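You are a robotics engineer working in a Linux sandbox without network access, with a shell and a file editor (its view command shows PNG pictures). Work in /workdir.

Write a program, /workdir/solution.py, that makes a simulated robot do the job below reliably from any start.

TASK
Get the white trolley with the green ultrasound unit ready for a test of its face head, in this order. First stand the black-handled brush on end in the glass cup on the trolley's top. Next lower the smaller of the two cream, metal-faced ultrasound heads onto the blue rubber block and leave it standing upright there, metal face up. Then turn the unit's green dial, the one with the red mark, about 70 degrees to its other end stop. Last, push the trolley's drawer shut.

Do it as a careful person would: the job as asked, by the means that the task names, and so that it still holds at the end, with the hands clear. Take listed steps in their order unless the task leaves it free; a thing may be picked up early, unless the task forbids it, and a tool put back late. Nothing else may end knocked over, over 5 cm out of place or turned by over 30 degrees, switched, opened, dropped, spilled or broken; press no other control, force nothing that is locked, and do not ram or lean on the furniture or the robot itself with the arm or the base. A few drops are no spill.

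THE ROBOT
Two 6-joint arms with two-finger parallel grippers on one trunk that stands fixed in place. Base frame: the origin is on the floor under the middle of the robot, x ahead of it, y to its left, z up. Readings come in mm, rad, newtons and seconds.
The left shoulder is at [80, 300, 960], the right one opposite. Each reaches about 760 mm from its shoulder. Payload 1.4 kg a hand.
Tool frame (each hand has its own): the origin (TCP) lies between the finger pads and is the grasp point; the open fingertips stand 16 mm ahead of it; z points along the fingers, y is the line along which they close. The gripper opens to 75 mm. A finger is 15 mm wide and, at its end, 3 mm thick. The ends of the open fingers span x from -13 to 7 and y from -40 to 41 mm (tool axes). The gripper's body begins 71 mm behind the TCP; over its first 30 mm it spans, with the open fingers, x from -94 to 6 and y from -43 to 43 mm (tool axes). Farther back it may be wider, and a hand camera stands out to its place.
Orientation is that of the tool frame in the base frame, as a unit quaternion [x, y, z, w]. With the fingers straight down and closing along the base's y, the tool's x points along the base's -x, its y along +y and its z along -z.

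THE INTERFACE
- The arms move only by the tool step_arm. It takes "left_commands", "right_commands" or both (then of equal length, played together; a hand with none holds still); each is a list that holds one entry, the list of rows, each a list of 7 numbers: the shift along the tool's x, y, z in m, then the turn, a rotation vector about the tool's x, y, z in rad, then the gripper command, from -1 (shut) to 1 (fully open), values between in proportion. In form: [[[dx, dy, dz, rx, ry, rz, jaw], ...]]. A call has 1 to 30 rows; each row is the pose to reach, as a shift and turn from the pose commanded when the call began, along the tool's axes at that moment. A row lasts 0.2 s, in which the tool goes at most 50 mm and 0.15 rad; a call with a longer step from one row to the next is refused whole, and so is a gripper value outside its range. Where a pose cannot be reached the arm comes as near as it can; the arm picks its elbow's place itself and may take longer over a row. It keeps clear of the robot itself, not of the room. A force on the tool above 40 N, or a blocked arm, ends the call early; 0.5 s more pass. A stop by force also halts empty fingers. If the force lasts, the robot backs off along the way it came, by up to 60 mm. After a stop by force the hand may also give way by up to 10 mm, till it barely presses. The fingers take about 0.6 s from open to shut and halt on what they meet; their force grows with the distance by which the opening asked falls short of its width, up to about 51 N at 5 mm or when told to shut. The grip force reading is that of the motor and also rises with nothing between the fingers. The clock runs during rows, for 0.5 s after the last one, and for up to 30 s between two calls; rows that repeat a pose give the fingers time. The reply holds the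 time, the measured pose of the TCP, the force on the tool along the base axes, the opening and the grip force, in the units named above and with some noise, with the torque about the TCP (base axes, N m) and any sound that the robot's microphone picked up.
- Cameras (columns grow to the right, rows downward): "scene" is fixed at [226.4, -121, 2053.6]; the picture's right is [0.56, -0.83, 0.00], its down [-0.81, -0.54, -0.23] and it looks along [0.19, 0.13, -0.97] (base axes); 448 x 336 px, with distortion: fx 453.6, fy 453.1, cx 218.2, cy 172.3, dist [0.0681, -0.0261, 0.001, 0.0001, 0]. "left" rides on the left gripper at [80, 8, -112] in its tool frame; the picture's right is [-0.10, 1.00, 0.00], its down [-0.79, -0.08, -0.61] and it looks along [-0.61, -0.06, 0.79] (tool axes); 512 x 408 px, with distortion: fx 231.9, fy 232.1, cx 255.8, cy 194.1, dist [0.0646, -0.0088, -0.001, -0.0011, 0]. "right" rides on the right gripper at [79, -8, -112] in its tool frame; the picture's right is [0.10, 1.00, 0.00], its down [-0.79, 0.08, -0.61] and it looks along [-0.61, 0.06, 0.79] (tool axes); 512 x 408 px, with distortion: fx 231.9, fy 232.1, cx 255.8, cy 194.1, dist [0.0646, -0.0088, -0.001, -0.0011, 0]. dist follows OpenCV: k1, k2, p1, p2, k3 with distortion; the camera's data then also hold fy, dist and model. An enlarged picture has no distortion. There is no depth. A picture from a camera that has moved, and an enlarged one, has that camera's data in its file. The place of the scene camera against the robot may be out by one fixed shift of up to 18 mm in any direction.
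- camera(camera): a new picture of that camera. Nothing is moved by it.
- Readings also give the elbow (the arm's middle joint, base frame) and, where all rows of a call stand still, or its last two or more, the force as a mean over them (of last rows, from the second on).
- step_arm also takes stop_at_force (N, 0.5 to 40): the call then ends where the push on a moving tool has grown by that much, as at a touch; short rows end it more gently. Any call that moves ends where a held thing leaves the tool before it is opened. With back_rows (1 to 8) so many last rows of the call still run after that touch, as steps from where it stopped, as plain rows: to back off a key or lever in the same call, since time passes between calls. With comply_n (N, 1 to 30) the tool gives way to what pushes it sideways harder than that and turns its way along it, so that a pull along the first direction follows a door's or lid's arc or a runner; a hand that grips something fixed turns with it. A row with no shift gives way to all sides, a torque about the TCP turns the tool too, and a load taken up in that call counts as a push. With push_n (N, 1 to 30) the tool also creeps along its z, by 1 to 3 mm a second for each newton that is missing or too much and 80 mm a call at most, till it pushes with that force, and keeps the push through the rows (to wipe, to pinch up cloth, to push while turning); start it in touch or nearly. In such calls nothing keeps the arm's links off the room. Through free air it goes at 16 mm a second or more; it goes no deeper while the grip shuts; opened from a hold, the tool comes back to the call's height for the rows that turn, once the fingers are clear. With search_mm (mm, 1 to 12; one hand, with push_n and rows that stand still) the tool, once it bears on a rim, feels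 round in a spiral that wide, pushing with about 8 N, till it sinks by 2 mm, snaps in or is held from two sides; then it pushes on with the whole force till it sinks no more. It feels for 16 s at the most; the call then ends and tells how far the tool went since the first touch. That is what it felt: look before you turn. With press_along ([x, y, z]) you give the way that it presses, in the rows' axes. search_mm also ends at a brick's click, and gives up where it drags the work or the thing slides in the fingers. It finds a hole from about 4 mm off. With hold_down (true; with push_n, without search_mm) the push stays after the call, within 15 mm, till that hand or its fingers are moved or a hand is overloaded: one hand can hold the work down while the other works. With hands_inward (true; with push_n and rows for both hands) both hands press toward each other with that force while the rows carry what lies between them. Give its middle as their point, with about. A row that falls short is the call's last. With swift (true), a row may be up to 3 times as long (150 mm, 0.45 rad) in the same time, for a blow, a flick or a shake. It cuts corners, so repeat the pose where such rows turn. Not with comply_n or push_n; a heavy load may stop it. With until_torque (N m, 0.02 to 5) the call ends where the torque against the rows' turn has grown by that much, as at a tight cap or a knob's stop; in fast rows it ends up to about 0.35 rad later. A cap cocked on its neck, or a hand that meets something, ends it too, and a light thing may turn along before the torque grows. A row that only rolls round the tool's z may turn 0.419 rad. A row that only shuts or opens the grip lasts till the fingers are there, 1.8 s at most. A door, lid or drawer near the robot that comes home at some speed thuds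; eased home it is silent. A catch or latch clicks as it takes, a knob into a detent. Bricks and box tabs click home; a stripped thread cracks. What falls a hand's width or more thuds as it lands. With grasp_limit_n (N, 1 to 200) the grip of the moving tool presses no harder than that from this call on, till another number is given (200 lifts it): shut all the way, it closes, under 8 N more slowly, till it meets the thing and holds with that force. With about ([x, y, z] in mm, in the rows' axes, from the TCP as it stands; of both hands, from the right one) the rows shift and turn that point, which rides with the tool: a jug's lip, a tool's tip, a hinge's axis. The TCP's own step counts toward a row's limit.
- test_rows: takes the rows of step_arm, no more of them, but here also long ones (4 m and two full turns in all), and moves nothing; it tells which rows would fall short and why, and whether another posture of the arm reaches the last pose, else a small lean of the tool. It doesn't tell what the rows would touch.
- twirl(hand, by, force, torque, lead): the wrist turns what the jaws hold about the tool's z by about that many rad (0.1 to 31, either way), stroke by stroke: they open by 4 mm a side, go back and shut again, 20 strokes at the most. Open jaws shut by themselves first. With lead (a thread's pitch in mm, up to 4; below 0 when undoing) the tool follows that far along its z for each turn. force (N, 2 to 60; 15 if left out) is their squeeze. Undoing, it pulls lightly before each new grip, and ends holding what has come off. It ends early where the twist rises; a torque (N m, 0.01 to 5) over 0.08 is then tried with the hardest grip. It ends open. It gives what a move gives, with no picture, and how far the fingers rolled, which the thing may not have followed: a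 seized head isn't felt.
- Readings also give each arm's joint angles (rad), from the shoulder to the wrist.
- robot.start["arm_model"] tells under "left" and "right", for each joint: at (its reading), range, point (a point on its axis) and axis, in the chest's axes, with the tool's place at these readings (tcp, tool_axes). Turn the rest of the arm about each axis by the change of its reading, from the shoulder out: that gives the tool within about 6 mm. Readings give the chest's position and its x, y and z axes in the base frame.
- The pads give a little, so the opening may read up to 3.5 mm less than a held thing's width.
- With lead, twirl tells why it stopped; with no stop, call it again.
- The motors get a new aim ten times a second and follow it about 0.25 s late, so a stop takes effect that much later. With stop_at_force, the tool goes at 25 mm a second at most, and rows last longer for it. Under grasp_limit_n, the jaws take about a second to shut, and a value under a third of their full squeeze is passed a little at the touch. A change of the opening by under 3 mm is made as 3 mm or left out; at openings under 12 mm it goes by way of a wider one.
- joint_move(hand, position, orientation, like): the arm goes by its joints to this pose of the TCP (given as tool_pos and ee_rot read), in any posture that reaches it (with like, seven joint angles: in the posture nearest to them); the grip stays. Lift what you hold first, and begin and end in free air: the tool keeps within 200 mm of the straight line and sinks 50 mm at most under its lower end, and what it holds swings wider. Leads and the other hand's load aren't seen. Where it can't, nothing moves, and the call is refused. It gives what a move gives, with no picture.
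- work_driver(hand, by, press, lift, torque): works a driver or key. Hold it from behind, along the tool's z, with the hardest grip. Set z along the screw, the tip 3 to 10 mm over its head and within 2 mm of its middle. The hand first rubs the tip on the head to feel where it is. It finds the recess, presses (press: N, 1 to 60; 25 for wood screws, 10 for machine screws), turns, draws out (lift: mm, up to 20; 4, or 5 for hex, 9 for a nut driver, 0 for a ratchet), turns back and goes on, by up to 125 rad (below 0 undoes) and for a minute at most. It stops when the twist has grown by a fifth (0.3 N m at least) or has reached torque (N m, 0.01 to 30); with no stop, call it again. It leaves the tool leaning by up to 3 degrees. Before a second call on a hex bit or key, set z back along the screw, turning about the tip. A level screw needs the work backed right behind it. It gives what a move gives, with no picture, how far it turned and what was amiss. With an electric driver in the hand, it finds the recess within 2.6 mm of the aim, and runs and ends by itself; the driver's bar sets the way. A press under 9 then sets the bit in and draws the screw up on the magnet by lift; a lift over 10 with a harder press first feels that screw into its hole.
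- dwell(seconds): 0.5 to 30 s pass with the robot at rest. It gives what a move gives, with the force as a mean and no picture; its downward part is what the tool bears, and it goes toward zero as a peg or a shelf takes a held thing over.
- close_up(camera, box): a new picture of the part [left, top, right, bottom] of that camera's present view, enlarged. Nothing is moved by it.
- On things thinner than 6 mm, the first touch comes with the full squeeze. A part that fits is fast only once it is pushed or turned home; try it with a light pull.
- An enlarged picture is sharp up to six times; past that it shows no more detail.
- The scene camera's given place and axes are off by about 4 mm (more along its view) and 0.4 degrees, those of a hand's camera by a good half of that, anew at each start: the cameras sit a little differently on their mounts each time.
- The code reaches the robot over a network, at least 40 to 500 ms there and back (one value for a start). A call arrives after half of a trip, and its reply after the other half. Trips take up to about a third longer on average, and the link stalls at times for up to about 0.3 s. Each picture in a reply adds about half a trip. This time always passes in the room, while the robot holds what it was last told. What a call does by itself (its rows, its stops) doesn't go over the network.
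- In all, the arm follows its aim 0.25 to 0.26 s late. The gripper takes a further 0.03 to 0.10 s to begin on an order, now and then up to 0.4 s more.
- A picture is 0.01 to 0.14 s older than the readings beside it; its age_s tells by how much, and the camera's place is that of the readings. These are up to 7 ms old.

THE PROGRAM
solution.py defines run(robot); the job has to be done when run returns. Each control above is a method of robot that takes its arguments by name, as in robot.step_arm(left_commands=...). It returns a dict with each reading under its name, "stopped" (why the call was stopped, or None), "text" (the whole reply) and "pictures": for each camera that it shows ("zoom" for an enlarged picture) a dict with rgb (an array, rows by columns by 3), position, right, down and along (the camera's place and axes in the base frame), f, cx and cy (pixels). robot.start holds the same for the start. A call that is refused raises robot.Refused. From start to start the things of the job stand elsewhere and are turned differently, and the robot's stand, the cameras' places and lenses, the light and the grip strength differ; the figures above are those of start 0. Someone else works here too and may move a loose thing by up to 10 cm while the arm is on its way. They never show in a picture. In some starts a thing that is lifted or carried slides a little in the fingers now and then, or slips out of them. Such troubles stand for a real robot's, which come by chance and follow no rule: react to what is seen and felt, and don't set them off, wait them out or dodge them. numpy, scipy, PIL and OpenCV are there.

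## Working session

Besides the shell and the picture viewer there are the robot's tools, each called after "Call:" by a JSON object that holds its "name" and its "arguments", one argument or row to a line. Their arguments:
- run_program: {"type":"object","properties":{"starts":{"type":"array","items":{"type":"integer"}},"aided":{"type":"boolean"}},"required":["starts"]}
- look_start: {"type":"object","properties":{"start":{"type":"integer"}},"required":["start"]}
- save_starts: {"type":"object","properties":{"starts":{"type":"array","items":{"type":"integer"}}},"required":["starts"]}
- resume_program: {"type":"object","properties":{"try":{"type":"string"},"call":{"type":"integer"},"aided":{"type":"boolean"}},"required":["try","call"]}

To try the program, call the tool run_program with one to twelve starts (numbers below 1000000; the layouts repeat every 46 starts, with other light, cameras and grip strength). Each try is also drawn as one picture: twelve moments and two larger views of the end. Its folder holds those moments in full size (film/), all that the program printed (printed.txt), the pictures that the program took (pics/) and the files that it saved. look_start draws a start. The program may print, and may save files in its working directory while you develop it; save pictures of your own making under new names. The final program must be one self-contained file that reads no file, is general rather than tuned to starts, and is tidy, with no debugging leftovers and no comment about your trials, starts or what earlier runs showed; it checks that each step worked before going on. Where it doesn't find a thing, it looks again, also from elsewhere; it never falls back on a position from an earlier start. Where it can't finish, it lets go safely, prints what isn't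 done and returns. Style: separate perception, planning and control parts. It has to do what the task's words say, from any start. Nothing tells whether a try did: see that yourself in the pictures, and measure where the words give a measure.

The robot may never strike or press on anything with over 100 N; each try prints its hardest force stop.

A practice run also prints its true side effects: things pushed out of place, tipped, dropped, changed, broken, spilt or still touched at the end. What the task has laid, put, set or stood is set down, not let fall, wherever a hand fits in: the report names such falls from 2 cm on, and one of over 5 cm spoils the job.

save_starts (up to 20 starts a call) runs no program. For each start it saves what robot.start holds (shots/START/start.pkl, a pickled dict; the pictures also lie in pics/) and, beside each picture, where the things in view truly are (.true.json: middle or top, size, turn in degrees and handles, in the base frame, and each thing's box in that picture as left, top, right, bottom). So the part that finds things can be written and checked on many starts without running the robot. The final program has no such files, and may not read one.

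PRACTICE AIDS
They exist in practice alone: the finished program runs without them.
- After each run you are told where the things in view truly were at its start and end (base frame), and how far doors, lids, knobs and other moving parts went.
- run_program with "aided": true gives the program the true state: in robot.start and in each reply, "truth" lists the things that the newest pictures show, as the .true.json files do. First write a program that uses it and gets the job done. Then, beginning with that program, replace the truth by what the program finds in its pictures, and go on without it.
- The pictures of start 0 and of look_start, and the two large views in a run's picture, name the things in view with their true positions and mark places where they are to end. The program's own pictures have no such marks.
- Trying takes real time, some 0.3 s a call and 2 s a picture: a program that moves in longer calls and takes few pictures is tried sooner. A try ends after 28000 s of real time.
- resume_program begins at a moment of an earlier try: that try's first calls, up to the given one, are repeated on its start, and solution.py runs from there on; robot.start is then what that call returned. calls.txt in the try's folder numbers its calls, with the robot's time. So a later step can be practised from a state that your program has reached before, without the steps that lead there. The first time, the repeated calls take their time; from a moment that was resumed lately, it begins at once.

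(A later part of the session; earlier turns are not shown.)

```bash
cd /workdir && wc -l src/* && cat src/3_views.py
```

```text
   111 src/1_geometry.py
   208 src/2_models.py
   258 src/3_views.py
   239 src/4_things.py
   414 src/5_planning.py
   272 src/6_control.py
   545 src/7_job.py
  2047 total
# ======================================================================================================================
# Perception: pictures, and where their camera stands against the trolley
# ======================================================================================================================

class Picture:
    """An undistorted picture. Colour is held as log brightness, greenness and blueness."""

    def __init__(self, data):
        self.f, self.centre = data['f'], np.array([data['cx'], data['cy']])
        self.size = np.array(data['rgb'].shape[1::-1])
        self.given = given_pose(data)
        red, green, blue = np.moveaxis(np.log(cv2.GaussianBlur(data['rgb'].astype(np.float32), (0, 0), 0.7) + 12), 2, 0)
        self.colour = np.dstack([(red + green + blue) / 3, green - (red + blue) / 2, blue - red])
        self.cover = np.full(red.shape, 1e4, np.float32)
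        self.pose, self.screens = None, np.zeros((0, 6))

    def project(self, points, camera=None):
        """Pixels and depths of points."""
        local = carry(inverse(self.pose if camera is None else camera), points)
        return local[..., :2] / np.maximum(local[..., 2:], 1.) * self.f + self.centre, local[..., Z]

    def rays(self, pixels, camera):
        return np.concatenate([(pixels - self.centre) / self.f, np.ones_like(pixels[..., :1])], -1) @ camera[:3, :3].T

    def conceal(self, camera, balls, hulls=()):
        """Notes the depth of what stands in the way: balls, and convex hulls close to the camera."""
        pixels, depths = self.project(balls[:, :3], camera)
        layer = np.full_like(self.cover, 1e4)
        for k in np.argsort(-depths):
            slant = np.hypot(1, length(pixels[k] - self.centre) / self.f)
            if depths[k] > balls[k, 3] + 10 and np.abs(pixels[k]).max() < 5000:
                radius = balls[k, 3] * self.f / depths[k] * slant + 2
                cv2.circle(layer, pixels[k].astype(int).tolist(), int(radius), float(depths[k]), -1)
        for hull in hulls:
            outline = cv2.convexHull(np.clip(self.project(hull, camera)[0], -8000, 8000).astype(np.int32))
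            cv2.fillConvexPoly(layer, outline, 0.)
            cv2.polylines(layer, [outline], True, 0., int(self.f / 35) + 1)
        self.cover = np.minimum(self.cover, layer)


def given_pose(data):
    axes = np.stack([data['right'], data['down'], data['along']], 1)
    return pose(Rotation.from_matrix(axes).as_matrix(), data['position'])


def sample(image, pixels, smooth=True):
    """Values of an image at pixels; zero outside it."""
    flat = pixels.reshape(-1, 2).astype(np.float32)
    padded = np.concatenate([flat, np.zeros((1024 - len(flat) % 1024, 2), np.float32)]).reshape(-1, 1024, 2)
    values = cv2.remap(image, padded, None, cv2.INTER_LINEAR if smooth else cv2.INTER_NEAREST)
    return values.reshape((-1,) + image.shape[2:])[:len(flat)].reshape(pixels.shape[:-1] + image.shape[2:])


def box_outline(box, rounding, eye, step):
    """Points of a rounded box's outline as seen from the eye, each with its direction and outward normal."""
    low, high = np.array(box[::2], float) + rounding, np.array(box[1::2], float) - rounding
    pieces = [np.zeros((0, 3, 3))]
    for axis in (X, Y, Z):
        across, count = [(axis + 1) % 3, (axis + 2) % 3], int((high[axis] - low[axis]) / step)
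        for corner in grid((-1, 1), (-1, 1)):
            centre = np.where(corner > 0, high[across], low[across])
            to_eye = eye[across] - centre
            for side in (-1, 1):
                angle = np.arctan2(to_eye[1], to_eye[0]) + side * np.arccos(min(rounding / length(to_eye), 1))
                normal = np.array([np.cos(angle), np.sin(angle)])
                if count > 0 and (normal * corner > 0).all():
                    piece = np.zeros((count, 3, 3))
                    piece[:, 0, axis] = low[axis] + (np.arange(count) + .5) * (high[axis] - low[axis]) / count
                    piece[:, 0, across], piece[:, 1, axis], piece[:, 2, across] = centre + rounding * normal, 1, normal
                    pieces.append(piece)
    return np.concatenate(pieces)


def knob_outline(front, depth, radius, eye):
    """The outline of a round knob that stands out from the panel."""
    angle = np.arange(16) * np.pi / 8
    normal = vectors(np.cos(angle), 0, np.sin(angle))
    points = front + radius * normal + np.outer(normal @ (eye - front) > 0, (0, depth, 0))
    return np.stack([points, np.cross(normal, (0, 1, 0)), normal], 1)


def landmarks(eye, step, screens):
    """The trolley's edges that show from the eye, and the colour step that each should have from outside in."""
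    board = box_outline(BOARD, 1, eye, step)
    parts = [(box_outline(UNIT, 12.8, eye, step), (0, 8, 0)),
             (box_outline(PANEL, 0, eye, step), (1, -5, 0)),
             (box_outline(SCREEN, 0, eye, step), (-0.8, 0, 0)),
             (board[(board[:, 0, Y] < 0) & (board[:, 1, X] > 0)], (3, 0, 0)),
             (knob_outline(DIAL, 18.5, DIAL_RADIUS, eye), (-0.6, 2, 0)),
             (knob_outline(BUTTONS[0], 3.2, 10.5, eye), (-0.6, 2, 0))]
    edges = np.concatenate([outline for outline, _ in parts])
    contrast = np.concatenate([np.tile(colour, (len(outline), 1)) for outline, colour in parts])
    solids = np.r_[np.array([UNIT, BOARD, MONITOR] + RAILS + POSTS) + [5, -5] * 3, screens]
    shown = ray_entry(eye, edges[:, 0] - eye, solids).min(1) > 1
    return edges[shown], contrast[shown].astype(np.float32)


class Edges:
    """The trolley's landmarks as one picture should show them from a camera pose."""

    def __init__(self, picture, camera, step=8., margin=60):
        edges, contrast = landmarks(camera[:3, 3], step, picture.screens)
        pixels, depth = picture.project(edges[:, 0], camera)
        along, outward = (picture.project(edges[:, 0] + edges[:, k], camera)[0] - pixels for k in (1, 2))
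        normal = unit(along[:, ::-1] * (1, -1))
        keep = (depth > 30) & (pixels > -margin).all(1) & (pixels < picture.size + margin).all(1)
        self.picture, self.camera = picture, camera
        self.points, self.contrast = edges[keep, 0], contrast[keep]
        self.pixels, self.depth = pixels[keep], depth[keep]
        self.normal = (normal * np.sign((normal * outward).sum(1, keepdims=True)))[keep]
        self.share = np.minimum(length(along)[keep] * step / 6, 1)

    def scores(self, cameras, gap):
        """How well the edges show for each of many camera poses near this one."""
        pixels, depth = self.picture.project(self.points, cameras)
        inner, outer = pixels - gap * self.normal, pixels + gap * self.normal
        step = ((sample(self.picture.colour, inner) - sample(self.picture.colour, outer)) * self.contrast).sum(-1)
        shown = np.minimum(sample(self.picture.cover, inner), sample(self.picture.cover, outer)) > depth
        return (np.clip(step - 0.15, -0.15, 0.6) * shown) @ self.share

    def offsets(self, reach):
        """For each edge point: pixels to the nearest fitting colour step, its clearness, and whether it is in view."""
        steps = np.arange(-reach - 3, reach + 4)
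        line = self.pixels[:, None] + steps[:, None] * self.normal[:, None]
        along = self.normal[:, None, ::-1] * (1.5, -1.5)
        colour = np.mean([sample(self.picture.colour, line + k * along) for k in (-1, 0, 1)], 0)
        level = (colour * self.contrast[:, None]).sum(-1)
        free = np.all([sample(self.picture.cover, line + k * along, False) > self.depth[:, None] for k in (-2, 2)], 0)
        fall = (level[:, :-4] + level[:, 1:-3] - level[:, 3:-1] - level[:, 4:]) / 2
        free = free[:, :-6] & free[:, 3:-3] & free[:, 6:]
        middle = fall[:, 1:-1]
        peaks = free & (middle >= fall[:, :-2]) & (middle > fall[:, 2:]) & (middle > 0.2)
        merit = peaks * np.minimum(middle, 0.8 + 0.1 * middle) * np.exp(-0.5 * (steps[3:-3] / reach) ** 2)
        best, rows = merit.argmax(1), np.arange(len(merit))
        before, peak, after = fall[rows, best], fall[rows, best + 1], fall[rows, best + 2]
        offset = best - reach + np.clip(0.5 * (before - after) / np.minimum(before - 2 * peak + after, -1e-6), -1, 1)
        return offset, peaks[rows, best] * np.clip((peak - 0.2) / 0.4, 0, 1), free[:, reach]

    def slopes(self):
        """Pixels that each edge moves outward for a nudge of the camera."""
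        sideways = (self.normal * (self.pixels - self.picture.centre)).sum(1) / self.picture.f
        pull = self.picture.f / self.depth[:, None] * np.c_[self.normal, -sideways] @ self.camera[:3, :3].T
        return np.c_[np.cross(pull, self.points - self.camera[:3, 3]), -pull]


def align(picture, guess, doubt, rng):
    """Fits the camera's pose to the trolley's edges, given a guess and its covariance.

    Returns the pose, the information that the edges gave, and the count and share of edge points that fit."""
    edges = Edges(picture, guess, 12.)
    change, root = np.zeros(6), np.linalg.cholesky(doubt)
    if len(edges.points) < 15:
        return guess, np.zeros((6, 6)), 0, 0.
    blur = np.median(length(edges.slopes() @ root))
    if blur > 3:
        for scale, gap in ((1.2, 5), (0.5, 4), (0.2, 3)):
            tries = change + rng.normal(size=(2500, 6)) @ root.T * scale
            change = tries[edges.scores(nudged(guess, tries), gap).argmax()]
    prior = np.linalg.inv(doubt)
    for reach in (12, 9, 7, 5, 4, 3, 3) if blur > 3 else (6, 4, 3, 3):
        edges = Edges(picture, nudged(guess, change))
        offset, clear, shown = edges.offsets(reach)
        slopes, step = edges.slopes(), np.zeros(6)
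        for spread in np.geomspace(reach / 2, max(reach / 6, 0.6), 6):
            weight = clear * edges.share / ((1 + ((offset - slopes @ step) / spread) ** 2) * (1.2 + spread)) ** 2
            information = slopes.T @ (slopes * weight[:, None])
            step = np.linalg.solve(information + prior, slopes.T @ (weight * offset) - prior @ change)
        change = change + step
    fitting = edges.share @ ((clear > 0.1) & (np.abs(offset - slopes @ step) < 1.2))
    return nudged(guess, change), information, fitting, fitting / max(edges.share @ shown, 1)


def guess_trolley(picture):
    """Likely poses of the trolley in the base frame, best first: its outline is tried around each green patch."""
    green = picture.colour[..., 1] > np.median(picture.colour[..., 1]) + 0.07
    _, _, stats, middles = cv2.connectedComponentsWithStats(cv2.erode(green.astype(np.uint8), np.ones((3, 3))))
    middle, eye, found = np.reshape(UNIT, (3, 2)).mean(1), picture.given[:3, 3], []
    for patch in 1 + np.argsort(-stats[1:, cv2.CC_STAT_AREA])[:3]:
        ray = picture.rays(middles[patch], picture.given)
        depth = (middle[Z] + 30 - eye[Z]) / min(ray[Z], -1e-3)
        spots = (eye + depth * ray)[:2] + grid(*[np.arange(-220, 221, 20)] * 2)
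        if length(spots).min() > 1200:
            continue
        for yaw in np.arange(0, 360, 5) * DEG:
            frames = shift(*spots.T) @ spin(Z, yaw) @ shift(-middle[X], -middle[Y])
            cameras = inverse(frames) @ picture.given
            edges = Edges(picture, cameras[len(spots) // 2], 24.)
            scores = edges.scores(cameras, max(14 * picture.f / depth, 2.5))
            found.append((scores.max(), frames[scores.argmax()]))
    return [frame for _, frame in sorted(found, key=lambda entry: -entry[0])[:3]]


class Calibration:
    """Estimates the trolley's pose, the cameras' mounts and what the joint readings miss, from aligned pictures."""
    TROLLEY, SCENE = slice(0, 3), slice(3, 9)
    ARMS = {'left': slice(9, 33), 'right': slice(33, 57)}
    ARM_MEAN = np.r_[np.zeros(6), [0, 0.05, 0.1, 0.4, 0.3, 0], [-0.12] + [-0.04] * 5, np.zeros(6)] * DEG
    ARM_SPREAD = np.r_[[2.6 * DEG] * 5, 3.5 * DEG, np.array([1e-3, 0.1, 0.15, 0.4, 0.6, 0.6]) * DEG, [0.08 * DEG] * 6,
                       [0.25 * DEG] * 3, [2.2] * 3]
    NOISE = np.diag([0.12 * DEG] * 3 + [0.7] * 3) ** 2

    def __init__(self, trolley, arms, mounts):
        self.arms, self.mounts, self.records = arms, mounts, []
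        place = [trolley[X, 3], trolley[Y, 3], np.arctan2(trolley[Y, X], trolley[X, X])]
        self.mean = np.r_[place, np.zeros(6), self.ARM_MEAN, self.ARM_MEAN]
        self.spread = np.r_[20, 20, 3 * DEG, [0.4 * DEG] * 3, [11] * 3, self.ARM_SPREAD, self.ARM_SPREAD]
        self.state, self.root = self.mean.copy(), np.diag(self.spread)

    def trolley(self, state=None):
        x, y, yaw = (self.state if state is None else state)[..., self.TROLLEY].T
        return shift(x, y) @ spin(Z, yaw)

    def offsets(self, side):
        return self.state[self.ARMS[side]][:6]

    def bias(self, side, q, way=0., state=None):
        """What to add to joint readings: offset, bending under the arm's weight, and play after moving that way."""
        own = (self.state if state is None else state)[..., self.ARMS[side]]
        return own[..., :6] + own[..., 6:12] * self.arms[side].weight(q) + own[..., 12:18] * way

    def mount(self, side, state=None):
        return nudged(self.mounts[side], (self.state if state is None else state)[..., self.ARMS[side]][..., 18:])

    def camera(self, name, q, way, state):
        if name == 'scene':
            placed = nudged(self.mounts[name], state[..., self.SCENE])
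        else:
            placed = self.arms[name].tool(q + self.bias(name, q, way, state)) @ self.mount(name, state)
        return inverse(self.trolley(state)) @ placed

    def linearised(self, name, q, way):
        states = self.state + 1e-3 * np.r_[np.zeros((1, len(self.state))), np.diag(self.spread)]
        cameras = self.camera(name, q, way, states)
        return cameras[0], difference(cameras[1:], cameras[0]).T / (1e-3 * self.spread)

    def predict(self, name, q=None, way=None):
        """A camera's pose in the trolley's frame, and its covariance."""
        camera, slopes = self.linearised(name, q, way)
        return camera, slopes @ self.root @ self.root.T @ slopes.T + 2 * self.NOISE

    def add(self, name, q, way, camera, information):
        """Takes in one aligned picture; pictures that disagree with the rest count for little."""
        information = information @ np.linalg.inv(np.eye(6) + self.NOISE @ information)
        self.records = [r for r in self.records if r[0] != name or (q is not None and np.abs(r[1] - q).max() > 1e-3)]
        self.records.append((name, q, way, camera, information))
        for round_ in range(4):
            matrix, pull = np.diag(self.spread ** -2.), (self.mean - self.state) / self.spread ** 2
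            for name, q, way, camera, information in self.records:
                expected, slopes = self.linearised(name, q, way)
                miss = difference(camera, expected)
                trust = 1 / (1 + miss @ information @ miss / 20) if round_ > 1 else 1
                matrix += trust * slopes.T @ information @ slopes
                pull += trust * slopes.T @ information @ miss
            scaled = np.linalg.inv(matrix * np.outer(self.spread, self.spread))
            self.state = self.state + self.spread * (scaled @ (self.spread * pull))
        self.root = self.spread[:, None] * np.linalg.cholesky((scaled + scaled.T) / 2)
```

```bash
cd /workdir && cat src/6_control.py
```

```text
# ======================================================================================================================
# Control
# ======================================================================================================================

class Trouble(Exception):
    """A step can't be finished."""


class Setback(Exception):
    """An attempt at a step went wrong; another may follow."""


Hold = namedtuple('Hold', 'name pose way_back opening')
WIDTHS = {'brush': (4, 14), 'head': (26, 54), 'dial': (16, 26)}


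class Hand:
    """Moves one arm along true joint angles, allowing for what its readings miss and for its friction."""
    FRICTION = np.array([0.2, 0.5, 0.48, 0.34, 0.38, 0.3]) * DEG
    STIFFNESS = np.array([80., 80., 80., 10., 10., 10.]) * 1000
    ROW = np.array([0.14] * 3 + [46.] * 3)

    def __init__(self, robot, side, readings):
        self.robot, self.side, self.readings, self.arm = robot, side, readings, Arm(side)
        self.calibration, self.hold, self.clicks = None, None, 0
        self.way, self.trim, self.opening, self.moves = np.zeros(6), np.zeros(6), OPEN, 0
        self.aim, self.aim_known = self.read(), False

    def read_tool(self):
        turn = Rotation.from_quat(self.readings[self.side + '_ee_rot']).as_matrix()
        return pose(turn, self.readings[self.side + '_tool_pos'])

    def read(self):
        return self.arm.solve(self.read_tool())[0]

    def width(self):
        return self.readings[self.side + '_grip_width']

    def force(self):
        return length(self.readings[self.side + '_wrist_force'])

    def has_hold(self):
        return bool(self.hold) and WIDTHS[self.hold.name][0] < self.width() < WIDTHS[self.hold.name][1]

    def joints(self):
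        return self.read() + self.calibration.bias(self.side, self.read(), self.way)

    def tool(self):
        return inverse(self.calibration.trolley()) @ self.arm.tool(self.joints())

    def command(self, q, way):
        """The aim that brings the arm to rest at true angles q when it arrives moving that way."""
        read = q - self.calibration.bias(self.side, q - self.calibration.offsets(self.side), way)
        return np.clip(read + self.FRICTION * way + self.trim, self.arm.low + 0.005, self.arm.high - 0.005)

    def strain(self, q, force):
        """How far the aim has to lie beyond angles q for the soft joints to press with a force (N) at the tool."""
        places = (inverse(self.calibration.trolley()) @ self.arm.tool(q[:, None] + 1e-4 * np.eye(7, 6, -1)))[..., :3, 3]
        return (places[:, 1:] - places[:, :1]) @ force / 1e-4 / self.STIFFNESS

    def play(self, aims, **options):
        """Sends aims as rows. A stop or a row that falls short is a setback."""
        for first in range(0, len(aims), 30):
            steps = inverse(self.arm.tool(self.aim)) @ self.arm.tool(np.array(aims[first:first + 30]))
            jaw = np.full(len(steps), 2 * self.opening / OPEN - 1)
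            rows = np.c_[steps[:, :3, 3] / 1000, Rotation.from_matrix(steps[:, :3, :3]).as_rotvec(), jaw]
            try:
                reply = self.robot.step_arm(**{self.side + '_commands': [rows.tolist()]}, **options)
            except self.robot.Refused as refusal:
                self.lose_aim(refusal)
            self.readings.update(reply)
            self.aim, self.moves = aims[first:first + 30][-1], self.moves + 1
            self.clicks += 'click' in str(reply.get('heard'))
            short = 'out of reach' in reply['text']
            if reply['stopped'] or short and np.abs(rows[:, :6]).max() > 1e-6:
                self.lose_aim(reply['stopped'] or 'a pose was out of its reach')
            self.aim_known &= not short

    def lose_aim(self, why):
        self.aim, self.aim_known, self.trim = self.read(), False, np.zeros(6)
        raise Setback(f'the {self.side} arm was stopped: {why}')

    def rows(self, aims, pace):
        """Rows along a fine line of aims, eased in and out; pace 1 is the fastest that a row allows."""
        tools = self.arm.tool(aims)
        steps = difference(tools[1:], tools[:-1]) / self.ROW
        effort = np.max([length(steps[:, :3]), length(steps[:, 3:]), np.abs(np.diff(aims, axis=0)).max(1) / 0.16], 0)
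        done = np.r_[0, np.cumsum(effort + 1e-9)]
        count = int(done[-1] / pace) + 3
        speed = np.minimum(np.minimum(np.arange(count) + 1, count - np.arange(count)) / 2, 1)
        return list(np.stack([np.interp(np.cumsum(speed) / speed.sum() * done[-1], done, a) for a in aims.T], 1))

    def follow(self, waypoints, pace, corners=False, force=0 * UP):
        """Moves through true joint waypoints, slowing down at each if they are corners."""
        rows, before, aim = [], self.joints(), self.aim
        for leg in np.reshape(waypoints, (-1, 1, 6)) if corners else [waypoints]:
            points = np.r_[[before], leg]
            fine = np.concatenate([np.linspace(a, b, int(np.abs(b - a).max() / 0.01) + 3)[1:]
                                   for a, b in zip(points, points[1:])])
            ways = []
            for q in fine:
                self.way, before = np.clip(self.way + (q - before) / (0.1 * DEG), -1, 1), q
                ways.append(self.way)
            aims = self.command(fine, np.array(ways)) + self.strain(fine, force)
            rows += self.rows(np.concatenate([np.linspace(aim, aims[0], 5), aims]), pace)
            aim = aims[-1]
        self.play(rows + [aim])

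    def travel(self, route, pace):
        """Moves along a route through free air."""
        self.trim = np.zeros(6)
        self.follow(route[1:], pace, corners=True)
        if length(difference(self.arm.tool(self.joints()), self.arm.tool(route[-1]))[3:]) > 30:
            self.lose_aim('it did not arrive')

    def settle(self, q, tolerance):
        """Corrects the aim until the tool is at true angles q."""
        for _ in range(3):
            miss = difference(self.arm.tool(q), self.arm.tool(self.joints()))
            if length(miss[3:]) < tolerance and length(miss[:3]) < tolerance * 0.6 * DEG:
                break
            error = q - self.joints()
            way = np.where(np.abs(error) > 0.06 * DEG, np.sign(error), self.way)
            self.trim = np.clip(self.trim + np.where(way == self.way, 0.9, 0.3) * error, -3 * DEG, 3 * DEG)
            self.way = way
            self.play(self.rows(np.linspace(self.aim, self.command(q, way), 5), 0.5))

    def line(self, goal, pace, tolerance=None, force=0 * UP):
        """Moves the tool straight to a pose in the trolley's frame, or through several, pressing with a force."""
        stops = np.concatenate([[self.tool()], np.reshape(goal, (-1, 4, 4))])
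        tools = np.concatenate([slide(a, b, 8)[1:] for a, b in zip(stops, stops[1:])])
        q, bend = self.arm.solve(self.calibration.trolley() @ tools)
        if bend.min() < -0.02 or np.abs(np.diff(np.r_[[self.joints()], q], axis=0)).max() > 0.5:
            raise Setback(f'the {self.side} arm cannot go straight there')
        self.follow(q, pace, force=force)
        if tolerance:
            self.settle(q[-1], tolerance)

    def retreat(self, distance):
        """Draws the fingers straight back, by that much or as far as the arm allows."""
        tools = self.tool() @ shift(z=-np.linspace(0, distance, 9))
        q, bend = self.arm.solve(self.calibration.trolley() @ tools)
        able = np.cumprod((bend[1:] > 0) & (np.abs(np.diff(q, axis=0)).max(1) < 0.4), dtype=bool)
        if able.any():
            self.follow(q[1:][able], 0.3)

    def grip(self, opening, force=None):
        self.opening = opening
        self.play([self.aim] * 3, **({'grasp_limit_n': force} if force else {}))
        return self.width()

    def rise(self):
        """From the start: up and back, away from whatever is under the fingers."""
        tool = self.read_tool()
        self.play(self.rows(self.arm.solve(slide(tool, shift(x=-80, z=130) @ tool, 20))[0], 0.6))

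    def swing_out(self):
        """From there: aside, out of the scene camera's view of the work."""
        self.play(self.rows(np.linspace(self.aim, self.arm.rest, 40), 0.6))

    def restate_aim(self):
        """Gives the arm its present aim as an absolute pose, since rows count from the aim."""
        if not self.aim_known:
            tool = self.arm.tool(self.aim)
            try:
                self.readings.update(self.robot.joint_move(
                    hand=self.side, position=tool[:3, 3].tolist(),
                    orientation=Rotation.from_matrix(tool[:3, :3]).as_quat().tolist(),
                    like=list(self.readings[self.side + '_joint angles'])))
            except self.robot.Refused:
                return
            self.aim_known, self.moves = True, self.moves + 1

    def body(self, forearm_only):
        """The balls that make up the arm, in the trolley's frame."""
        parts = LINK_BALLS + ([] if forearm_only else [np.r_[PALM_BALLS, finger_balls(self.width())]])
        return self.arm.balls(self.joints(), parts, inverse(self.calibration.trolley()))


class Eyes:
    """Takes pictures, keeps the calibration up with them and turns them into views."""

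    def __init__(self, robot, hands, screens, rng):
        self.robot, self.hands, self.screens, self.rng = robot, hands, screens, rng
        self.lenses = robot.start['pictures']
        self.mounts = {side: inverse(hand.read_tool()) @ given_pose(self.lenses[side]) for side, hand in hands.items()}
        self.mounts['scene'] = given_pose(self.lenses['scene'])
        self.calibration, self.placed, self.white, self.aligned = None, {}, {}, dict.fromkeys(self.mounts, 0)

    def state(self, name):
        return (None, None) if name == 'scene' else (self.hands[name].read(), self.hands[name].way)

    def window(self, name, camera, point, span):
        """The box of the camera's picture that holds all within span of a point; None if the point is outside."""
        lens, local = self.lenses[name], carry(inverse(camera), [point])[0]
        size, slope = np.array(lens['rgb'].shape[1::-1]), local[:2] / max(local[Z], 1)
        bent = 1 + np.polyval(np.r_[lens.get('dist', [0, 0])[1::-1], 0], min(slope @ slope, 3))
        middle = slope * bent * lens['f'] + (lens['cx'], lens['cy'])
        if local[Z] < 40 or (np.abs(middle - size / 2) > size * 0.62).any():
            return None
        half = size * np.clip(span * lens['f'] / local[Z] / size[1] * np.hypot(1, length(slope)), 1 / 12, 0.5)
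        middle = np.clip(middle, half, size - half)
        return np.r_[middle - half, middle + half].round().astype(int).tolist()

    def shoot(self, name, box=None):
        box = box or [0, 0, *self.lenses[name]['rgb'].shape[1::-1]]
        return Picture(self.robot.close_up(camera=name, box=box)['pictures']['zoom'])

    def mask(self, name, picture, camera):
        """Marks what the robot itself hides."""
        picture.conceal(camera, np.concatenate([hand.body(side == name) for side, hand in self.hands.items()]))
        if name != 'scene':
            finger = np.array(FINGER_HULL) + (0, self.hands[name].width() / 2, 0)
            picture.conceal(self.calibration.mount(name), NO_BALLS, [PALM_HULL, finger, finger * (1, -1, 1)])

    def use(self, trolley):
        self.calibration = Calibration(trolley, {side: hand.arm for side, hand in self.hands.items()}, self.mounts)
        for hand in self.hands.values():
            hand.calibration = self.calibration

    def fit(self, name, picture):
        """Aligns a picture with the trolley; a good fit adds to the calibration."""
        guess, doubt = self.calibration.predict(name, *self.state(name))
        self.mask(name, picture, guess)
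        picture.screens = self.screens() + (-6, 6, -6, 6, 0, 3)
        for slack, least in ((0, 0.42), (25, 0.5)):
            camera, information, count, share = align(picture, guess, doubt + slack * Calibration.NOISE, self.rng)
            if count > 25 and share > least:
                self.calibration.add(name, *self.state(name), camera, information)
                self.aligned[name] += 1
                return camera, count
        return guess, 0

    def find_trolley(self):
        wide, found = self.shoot('scene'), []
        for trolley in guess_trolley(wide):
            self.use(trolley)
            wide.cover[:] = 1e4
            camera, count = self.fit('scene', wide)
            found.append((count, self.calibration.trolley()))
        count, trolley = max(found, key=lambda entry: entry[0], default=(0, None))
        if count:
            self.use(trolley)
            camera = self.calibration.predict('scene')[0]
            picture = self.shoot('scene', self.window('scene', camera, (0, 130, 900), 360))
            camera, _ = self.fit('scene', picture)
            self.placed['scene'], self.white['scene'] = (0, camera), View(picture, camera).white
        return count > 0

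    def view(self, name, point, span):
        """A fresh view of the surroundings of a point, or None if this camera isn't turned there."""
        moves = 0 if name == 'scene' else self.hands[name].moves
        box = self.window(name, self.calibration.predict(name, *self.state(name))[0], point, span)
        if box is None:
            return None
        if self.placed.get(name, [None])[0] != moves:
            picture = self.shoot(name)
            camera, count = self.fit(name, picture)
            if not self.aligned[name]:
                return None
            view = View(picture, camera, self.white.get(name))
            self.placed[name], self.white[name] = (moves, camera), view.white
            if box[2] - box[0] > 0.6 * picture.size[0]:
                return view
        picture, camera = self.shoot(name, box), self.placed[name][1]
        self.mask(name, picture, camera)
        return View(picture, camera, self.white[name])

    def views(self, point, span, names=('left', 'right', 'scene')):
        return [view for view in (self.view(name, point, span) for name in names) if view]
```

```bash
cd /workdir && cat src/7_job.py | head -330
```

```text
# ======================================================================================================================
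# The job
# ======================================================================================================================

STRIP = np.array([[-230, 200, 850], [-230, 100, 805], [-190, 10, 890], [-190, 10, 790]])
LEDGE = np.array([[-120, 20, 770], [0, 20, 770], [120, 20, 770], [230, 20, 770]])
Looks = namedtuple('Looks', 'finders shown fit middle')
LOOKS = {'head': Looks([find_head, find_fallen_head], (.3, .3, .45), (.78, .45, .53), 90),
         'block': Looks([find_block], .55, .75, 30),
         'cup': Looks([find_cup], (.75, .4, .7), (.72, 0, .58), 60),
         'brush': Looks([find_lying_brush], (.25, .5, 0, .2), (.6, .35, 0, .5), 100)}
HELD = {'brush': (BRUSH, (.3, 0, 0, .2), (.6, 0, 0, .5)), 'head': (HEAD, (.3, .2, .45), (.6, .4, .58))}


class Job:
    def __init__(self, robot):
        self.rng, readings = np.random.default_rng(0), dict(robot.start)
        self.hands = {side: Hand(robot, side, readings) for side in ('left', 'right')}
        self.eyes = Eyes(robot, self.hands, self.screens, self.rng)
        self.things, self.handled, self.drawer = {}, set(), None
        self.posts = {side: [] for side in self.hands}
        self.delivered, self.bristles_down, self.dial_way = set(), False, None

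    # ---- moving about

    def other(self, hand):
        return self.hands['left' if hand.side == 'right' else 'right']

    def planner(self, hand, opening=None, other_at_rest=False):
        room, other = obstacles(self.things, self.drawer or 0), self.other(hand)
        if self.drawer is None:
            room['unseen'] = [[-280, 280, KNOB[Y] - DRAWER_TRAVEL, 0, 0, TOP - 20, 0]]
        if self.is_lost('head'):
            room['lost'] = [[-280, 280, -15, 260, TOP, TOP + HEAD_HEIGHT, 0]]
        planner = Planner(hand.arm, self.eyes.calibration, room,
                          (other.arm, other.arm.rest if other_at_rest else other.joints()),
                          hand.width() if opening is None else opening)
        return planner.holding(*hand.hold[:2]) if hand.hold else planner

    def planners(self, opening):
        return [self.planner(hand, opening, True) for hand in self.hands.values()]

    def margin(self, hand):
        return (55, 35, 25)[min(self.eyes.aligned[hand.side], 2)]

    def travel(self, hand, goal, pace=0.85):
        hand.restate_aim()
        planner = self.planner(hand)
        for extra in (15, 0, -12) if hand.hold else (5, -3, -12):
            route = planner.route(hand.joints(), goal, self.margin(hand) + extra, self.rng)
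            if route is not None:
                return hand.travel(route, pace)
        raise Setback(f'there is no way for the {hand.side} arm')

    def rest(self, hand):
        """Takes an empty hand out of the other's way."""
        if not hand.hold and np.abs(hand.joints() - hand.arm.rest).max() > 8 * DEG:
            self.travel(hand, hand.arm.rest)

    def take_post(self, hand, targets, but=None, **wishes):
        """Brings a hand to where its camera sees the targets."""
        self.rest(self.other(hand))
        plan = plan_view(self.planner(hand), hand.joints(), np.array(targets, float), np.r_[SOLIDS, self.screens(but)],
                         self.margin(hand) + 5, self.posts[hand.side][-4:], self.rng, **wishes)
        if plan:
            self.posts[hand.side].append(plan.joints[0])
            self.travel(hand, plan.joints[0])
        return plan is not None

    def start_on(self, hand, plan, opening):
        """Brings a hand to the first pose of a plan."""
        self.rest(self.other(hand))
        hand.grip(opening)
        self.travel(hand, plan.joints[0])

    # ---- looking

    def middle(self, name):
        return carry(self.things[name], [(0, 0, LOOKS[name].middle)])[0]

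    def screens(self, but=None):
        """Boxes round the known things, as they block the view."""
        sizes = {'head': (20, HEAD_HEIGHT), 'block': (42, BLOCK_HEIGHT), 'cup': (26, CUP_HEIGHT)}
        frames = self.things | {h.hold.name: h.tool() @ h.hold.pose for h in self.hands.values() if h.hold}
        boxes = [post(*frame[:3, 3], frame[Z, 3] + sizes[name][1], 0, sizes[name][0])[:6]
                 for name, frame in frames.items() if name != but and name in sizes and not lies(frame)]
        return np.reshape(boxes + list(drawer_walls(self.drawer) if self.drawer and but != 'drawer' else []), (-1, 6))

    def spot(self, name, views, lost=False, lenience=0.):
        """Notes where a thing is, if these views show it. A glimpse only confirms the cup's or the block's place."""
        looks, known = LOOKS[name], self.things.get(name)
        finders = looks.finders if lost else [looks.finders[-1 if known is not None and lies(known) else 0]]
        views = [view.behind(self.screens(name)) for view in views]
        if not views:
            return False
        match = max((finder(views, self.rng) for finder in finders), key=lambda found: found.score)
        if match.sure(np.subtract(looks.shown, 0 if name in HELD else lenience), looks.fit):
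            self.things[name] = match.pose
            return True
        return (name not in HELD and known is not None and length((match.pose - known)[:3, 3]) < 16
                and match.shown[0] > .25 and match.fit[0] > .55)

    def locate(self, name):
        """Finds a thing afresh: where it was, else all over the trolley, from other places too if need be."""
        areas = [LEDGE, STRIP] if name == 'brush' else [STRIP, LEDGE]
        if name in self.handled:
            areas.insert(1, grid((-170, 0, 170), [-15 - self.drawer / 2], [TRAY]))
        near = [[self.middle(name)]] * 3 if name in self.things else []
        free = [hand for hand in self.hands.values() if not hand.hold]
        for attempt, targets in enumerate(near + [area for area in areas for _ in free] * 2):
            lost = attempt >= len(near)
            if attempt:
                self.take_post(free[attempt % len(free)], targets, name)
            views = self.eyes.views(np.mean(targets, 0), 400 if lost else 170)
            if self.spot(name, views, lost and name in self.handled, min(0.1 * attempt, 0.4)):
                return self.things[name]
        if name not in self.handled:
            raise Trouble(f'the {name} was not found')
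        self.widen_drawer(f'the {name} was not found')
        return self.locate(name)

    def glances(self, what, targets, span, hand, **wishes):
        """Yields views of the targets: from where the cameras are, then from one other place after another."""
        for attempt in range(7):
            if attempt:
                self.take_post(hand if attempt % 2 else self.other(hand), targets, what, distance=(170, 350), **wishes)
            yield [view.behind(self.screens(what)) for view in self.eyes.views(np.mean(targets, 0), span)]

    def inspect(self, what, finder, targets, span, shown, fit, hand):
        """Matches a shape near the targets; None if no view shows it."""
        for attempt, views in enumerate(self.glances(what, targets, span, hand)):
            match = finder(views, self.rng) if views else None
            if match and match.sure(shown, np.multiply(fit, 1 if attempt < 5 else 0.9)):
                return match
        return None

    def read_dial(self, hand):
        for views in self.glances('dial', [DIAL], 40, hand, along=FRONT):
            angle = find_mark(views)
            if angle is not None:
                return angle
        raise Trouble("the dial's mark was not seen")

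    def read_drawer(self, hand):
        out = 160 if self.drawer is None else self.drawer
        match = self.inspect('drawer', find_drawer, [KNOB - (0, out * part, 0) for part in (0.5, 1)], 100 + out / 2,
                             (.6, .3), (.7, .7), hand)
        if not match:
            raise Trouble("the drawer's knob was not seen")
        self.drawer = max(match.values[0], 0)
        return match.values[0]

    def find_trolley(self):
        for withdraw in (Hand.rise, Hand.swing_out):
            for hand in self.hands.values():
                withdraw(hand)
            if self.eyes.find_trolley() or self.eyes.find_trolley():
                return
        raise Trouble('the trolley was not found')

    def survey(self):
        """Lets each arm learn its errors from several views of the trolley, and finds the things."""
        views = []
        for hand in self.hands.values():
            for targets in [np.r_[STRIP[2:], LEDGE], STRIP, LEDGE] * 2:
                if self.eyes.aligned[hand.side] < 3 and self.take_post(hand, targets, distance=(220, 520)):
                    views += self.eyes.views(targets.mean(0), 1000, [hand.side])
                    self.spot('head', views)
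        for name in LOOKS:
            if not self.spot(name, views):
                self.locate(name)
        self.read_drawer(self.hands['right'])

    # ---- holding

    def holder(self, name):
        return next((hand for hand in self.hands.values() if hand.hold and hand.hold.name == name), None)

    def is_lost(self, name):
        return name not in self.things and not self.holder(name)

    def close_in(self, hand, name, pick, opening, gap):
        """Comes up to a thing in two stages, looking at it anew from each; returns the path to where it now is."""
        planned, tools = self.things[name], pick.tools
        body = carry(planned, BALLS[name][:, :3])
        self.start_on(hand, pick, opening)
        self.handled.add(name)
        self.delivered.discard(name)
        for stage in range(2):
            if stage:
                hand.line(pose(place=gap * unit(tools[0, :3, 3] - tools[-1, :3, 3])) @ tools[-1], 0.35, 3)
            if not self.spot(name, self.eyes.views(self.middle(name), 170, [hand.side])):
                raise Setback(f'the {name} is not where it was')
            change = self.things[name] @ inverse(planned)
            if length(carry(change, body) - body).max() > 12:
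                raise Setback(f'the {name} has been moved')
            tools = change @ pick.tools
        return tools

    def grasp(self, hand, name, tools, opening):
        hand.grip(0, 35)
        hand.hold = Hold(name, inverse(tools[-1]) @ self.things.pop(name), tools, opening)
        self.check_hold(hand)

    def lift(self, hand):
        """Takes a thing that lay on its side out from under any edge, and up the way that the hand came."""
        name, held, tools, _ = hand.hold
        hand.line(shift(y=-overhang(name, tools[-1] @ held)) @ [shift(z=6) @ tools[-1], tools[0]], 0.3)
        self.check_hold(hand)

    def check_hold(self, hand):
        if not hand.has_hold():
            raise Setback(f'the {hand.hold.name} is not in the fingers')

    def review_hold(self, hand, views):
        """Notes how the held thing now lies in the fingers, if the views show it."""
        self.check_hold(hand)
        shape, shown, fit = HELD[hand.hold.name]
        views = [view.behind(self.screens(hand.hold.name)) for view in views]
        match = find_held(views, shape, hand.tool(), hand.hold.pose, self.rng) if views else None
        if match and match.sure(shown, fit):
            hand.hold = hand.hold._replace(pose=inverse(hand.tool()) @ match.pose)
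            return True
        return False

    def release(self, hand):
        """Opens the fingers and draws them back."""
        name, held, _, opening = hand.hold
        self.things[name], hand.hold = hand.tool() @ held, None
        hand.grip(opening)
        hand.retreat(60 if name == 'brush' else 75)

    def put_down(self, hand, tools):
        """Sets the held thing down along a path like the one for picking it up."""
        self.rest(self.other(hand))
        self.travel(hand, self.planner(hand).joints(tools[0])[0], 0.5)
        hand.line(shift(z=12) @ tools[-1], 0.3, 3)
        hand.line(shift(z=-4) @ tools[-1], 0.15)
        self.release(hand)

    # ---- the brush

    def pinch_brush(self, hand, pick):
        """The fingertips feel for the board twice, wide and then nearly shut, so that they close below the middle."""
        tools = self.close_in(hand, 'brush', pick, BRUSH_OPENING, 18)
        hand.line(shift(z=-2) @ tools[-1], 0.15)
        hand.grip(15)
        hand.line(shift(z=-2) @ tools[-1], 0.15, force=-3 * UP)
        self.grasp(hand, 'brush', tools, BRUSH_OPENING)
        self.lift(hand)

    def drag_brush(self):
        """Draws the brush away from the unit under shut fingertips."""
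        for looked in (False, True):
            plan, hand = self.choose('brush', [plan_brush_drag(p, self.things['brush']) for p in self.planners(0)])
            self.start_on(hand, plan, 0)
            if not looked:
                self.locate('brush')
        hand.line(plan.tools[1], 0.25, 2)
        hand.line(shift(z=-8) @ plan.tools[2], 0.12)
        hand.line(shift(y=-6, z=-6) @ plan.tools[3], 0.12, force=FRONT - 3 * UP)
        self.things['brush'] = plan.tools[3] @ inverse(plan.tools[2]) @ self.things['brush']
        hand.line(plan.tools[4], 0.3)

    def take_brush(self):
        """Picks up the brush for the cup; if that goes badly from where it lies, it is first brought elsewhere."""
        for attempt in range(6):
            brush = self.locate('brush')
            scene = self.planners(BRUSH_OPENING), brush, self.things['cup']
            upright, upended, shifted = plan_brush(*scene, False), None, None
            if not upright or upright.cost > 6:
                upended, shifted = plan_brush(*scene, True), attempt < 4 and plan_brush_shift(*scene)
            move = cheapest([upright, upended, shifted])
            if not move and in_drawer(brush):
                self.widen_drawer('the brush is out of reach')
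            elif not move or move.pick.cost > 12 and self.middle('brush')[Y] > 35 and attempt < 3:
                self.drag_brush()
            else:
                hand, self.bristles_down = self.hands[move.side], move is upended
                self.pinch_brush(hand, move.pick)
                if move is not shifted:
                    return hand
                self.put_down(hand, move.place.tools)
        raise Trouble('the brush could not be brought within reach')

    def stand_brush(self):
        if self.is_lost('brush') and 'brush' in self.delivered and self.brush_stands(self.hands['left']):
            return
        hand = self.holder('brush') or self.take_brush()
        for _ in range(5):
            place = plan_brush_place(self.planner(hand, BRUSH_OPENING, True), self.things['cup'], hand.hold.pose,
                                     self.bristles_down, hand.joints())
            if not place:
                self.put_down(hand, hand.hold.way_back)
                raise Setback('the brush, as it was held, could not go into the cup')
            end = hand.hold.pose @ brush_end(self.bristles_down)
            off = length((hand.tool() @ end - place.tools[0] @ end)[:3, 3])
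            if off < 12 and np.abs(hand.joints() - place.joints[0]).max() < 0.4:
                break
            self.rest(self.other(hand))
            self.travel(hand, place.joints[0], 0.5)
            views = self.eyes.views(self.middle('cup') + 70 * UP, 190)
            self.review_hold(hand, views)
            if not self.spot('cup', views):
                self.locate('cup')
        else:
            raise Setback('the brush could not be brought over the cup')
        self.rest(self.other(hand))
        self.delivered.add('brush')
        hand.line(place.tools[[0, -2]], 0.25, 3)
        self.check_hold(hand)
        self.release(hand)
        if not self.brush_stands(hand):
            self.things.pop('brush')
            raise Setback('the brush is not standing in the cup')

    def brush_stands(self, hand):
        """Bristles down, the ferrule is inside the amber glass, where its colour doesn't tell."""
        def finder(views, rng):
            match = find_standing_brush(views, self.things['cup'], self.bristles_down, rng)
            return match if match.score > 900 else None

        gold = 0 if self.bristles_down else .5
        match = self.inspect('cup', finder, [self.middle('cup') + 60 * UP], 150, (.2, gold, 0, .2),
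                             (.25 if gold else .4, gold, 0, .58), hand)
        if match:
            self.things['brush'] = match.pose
        return match is not None

    # ---- the head
```

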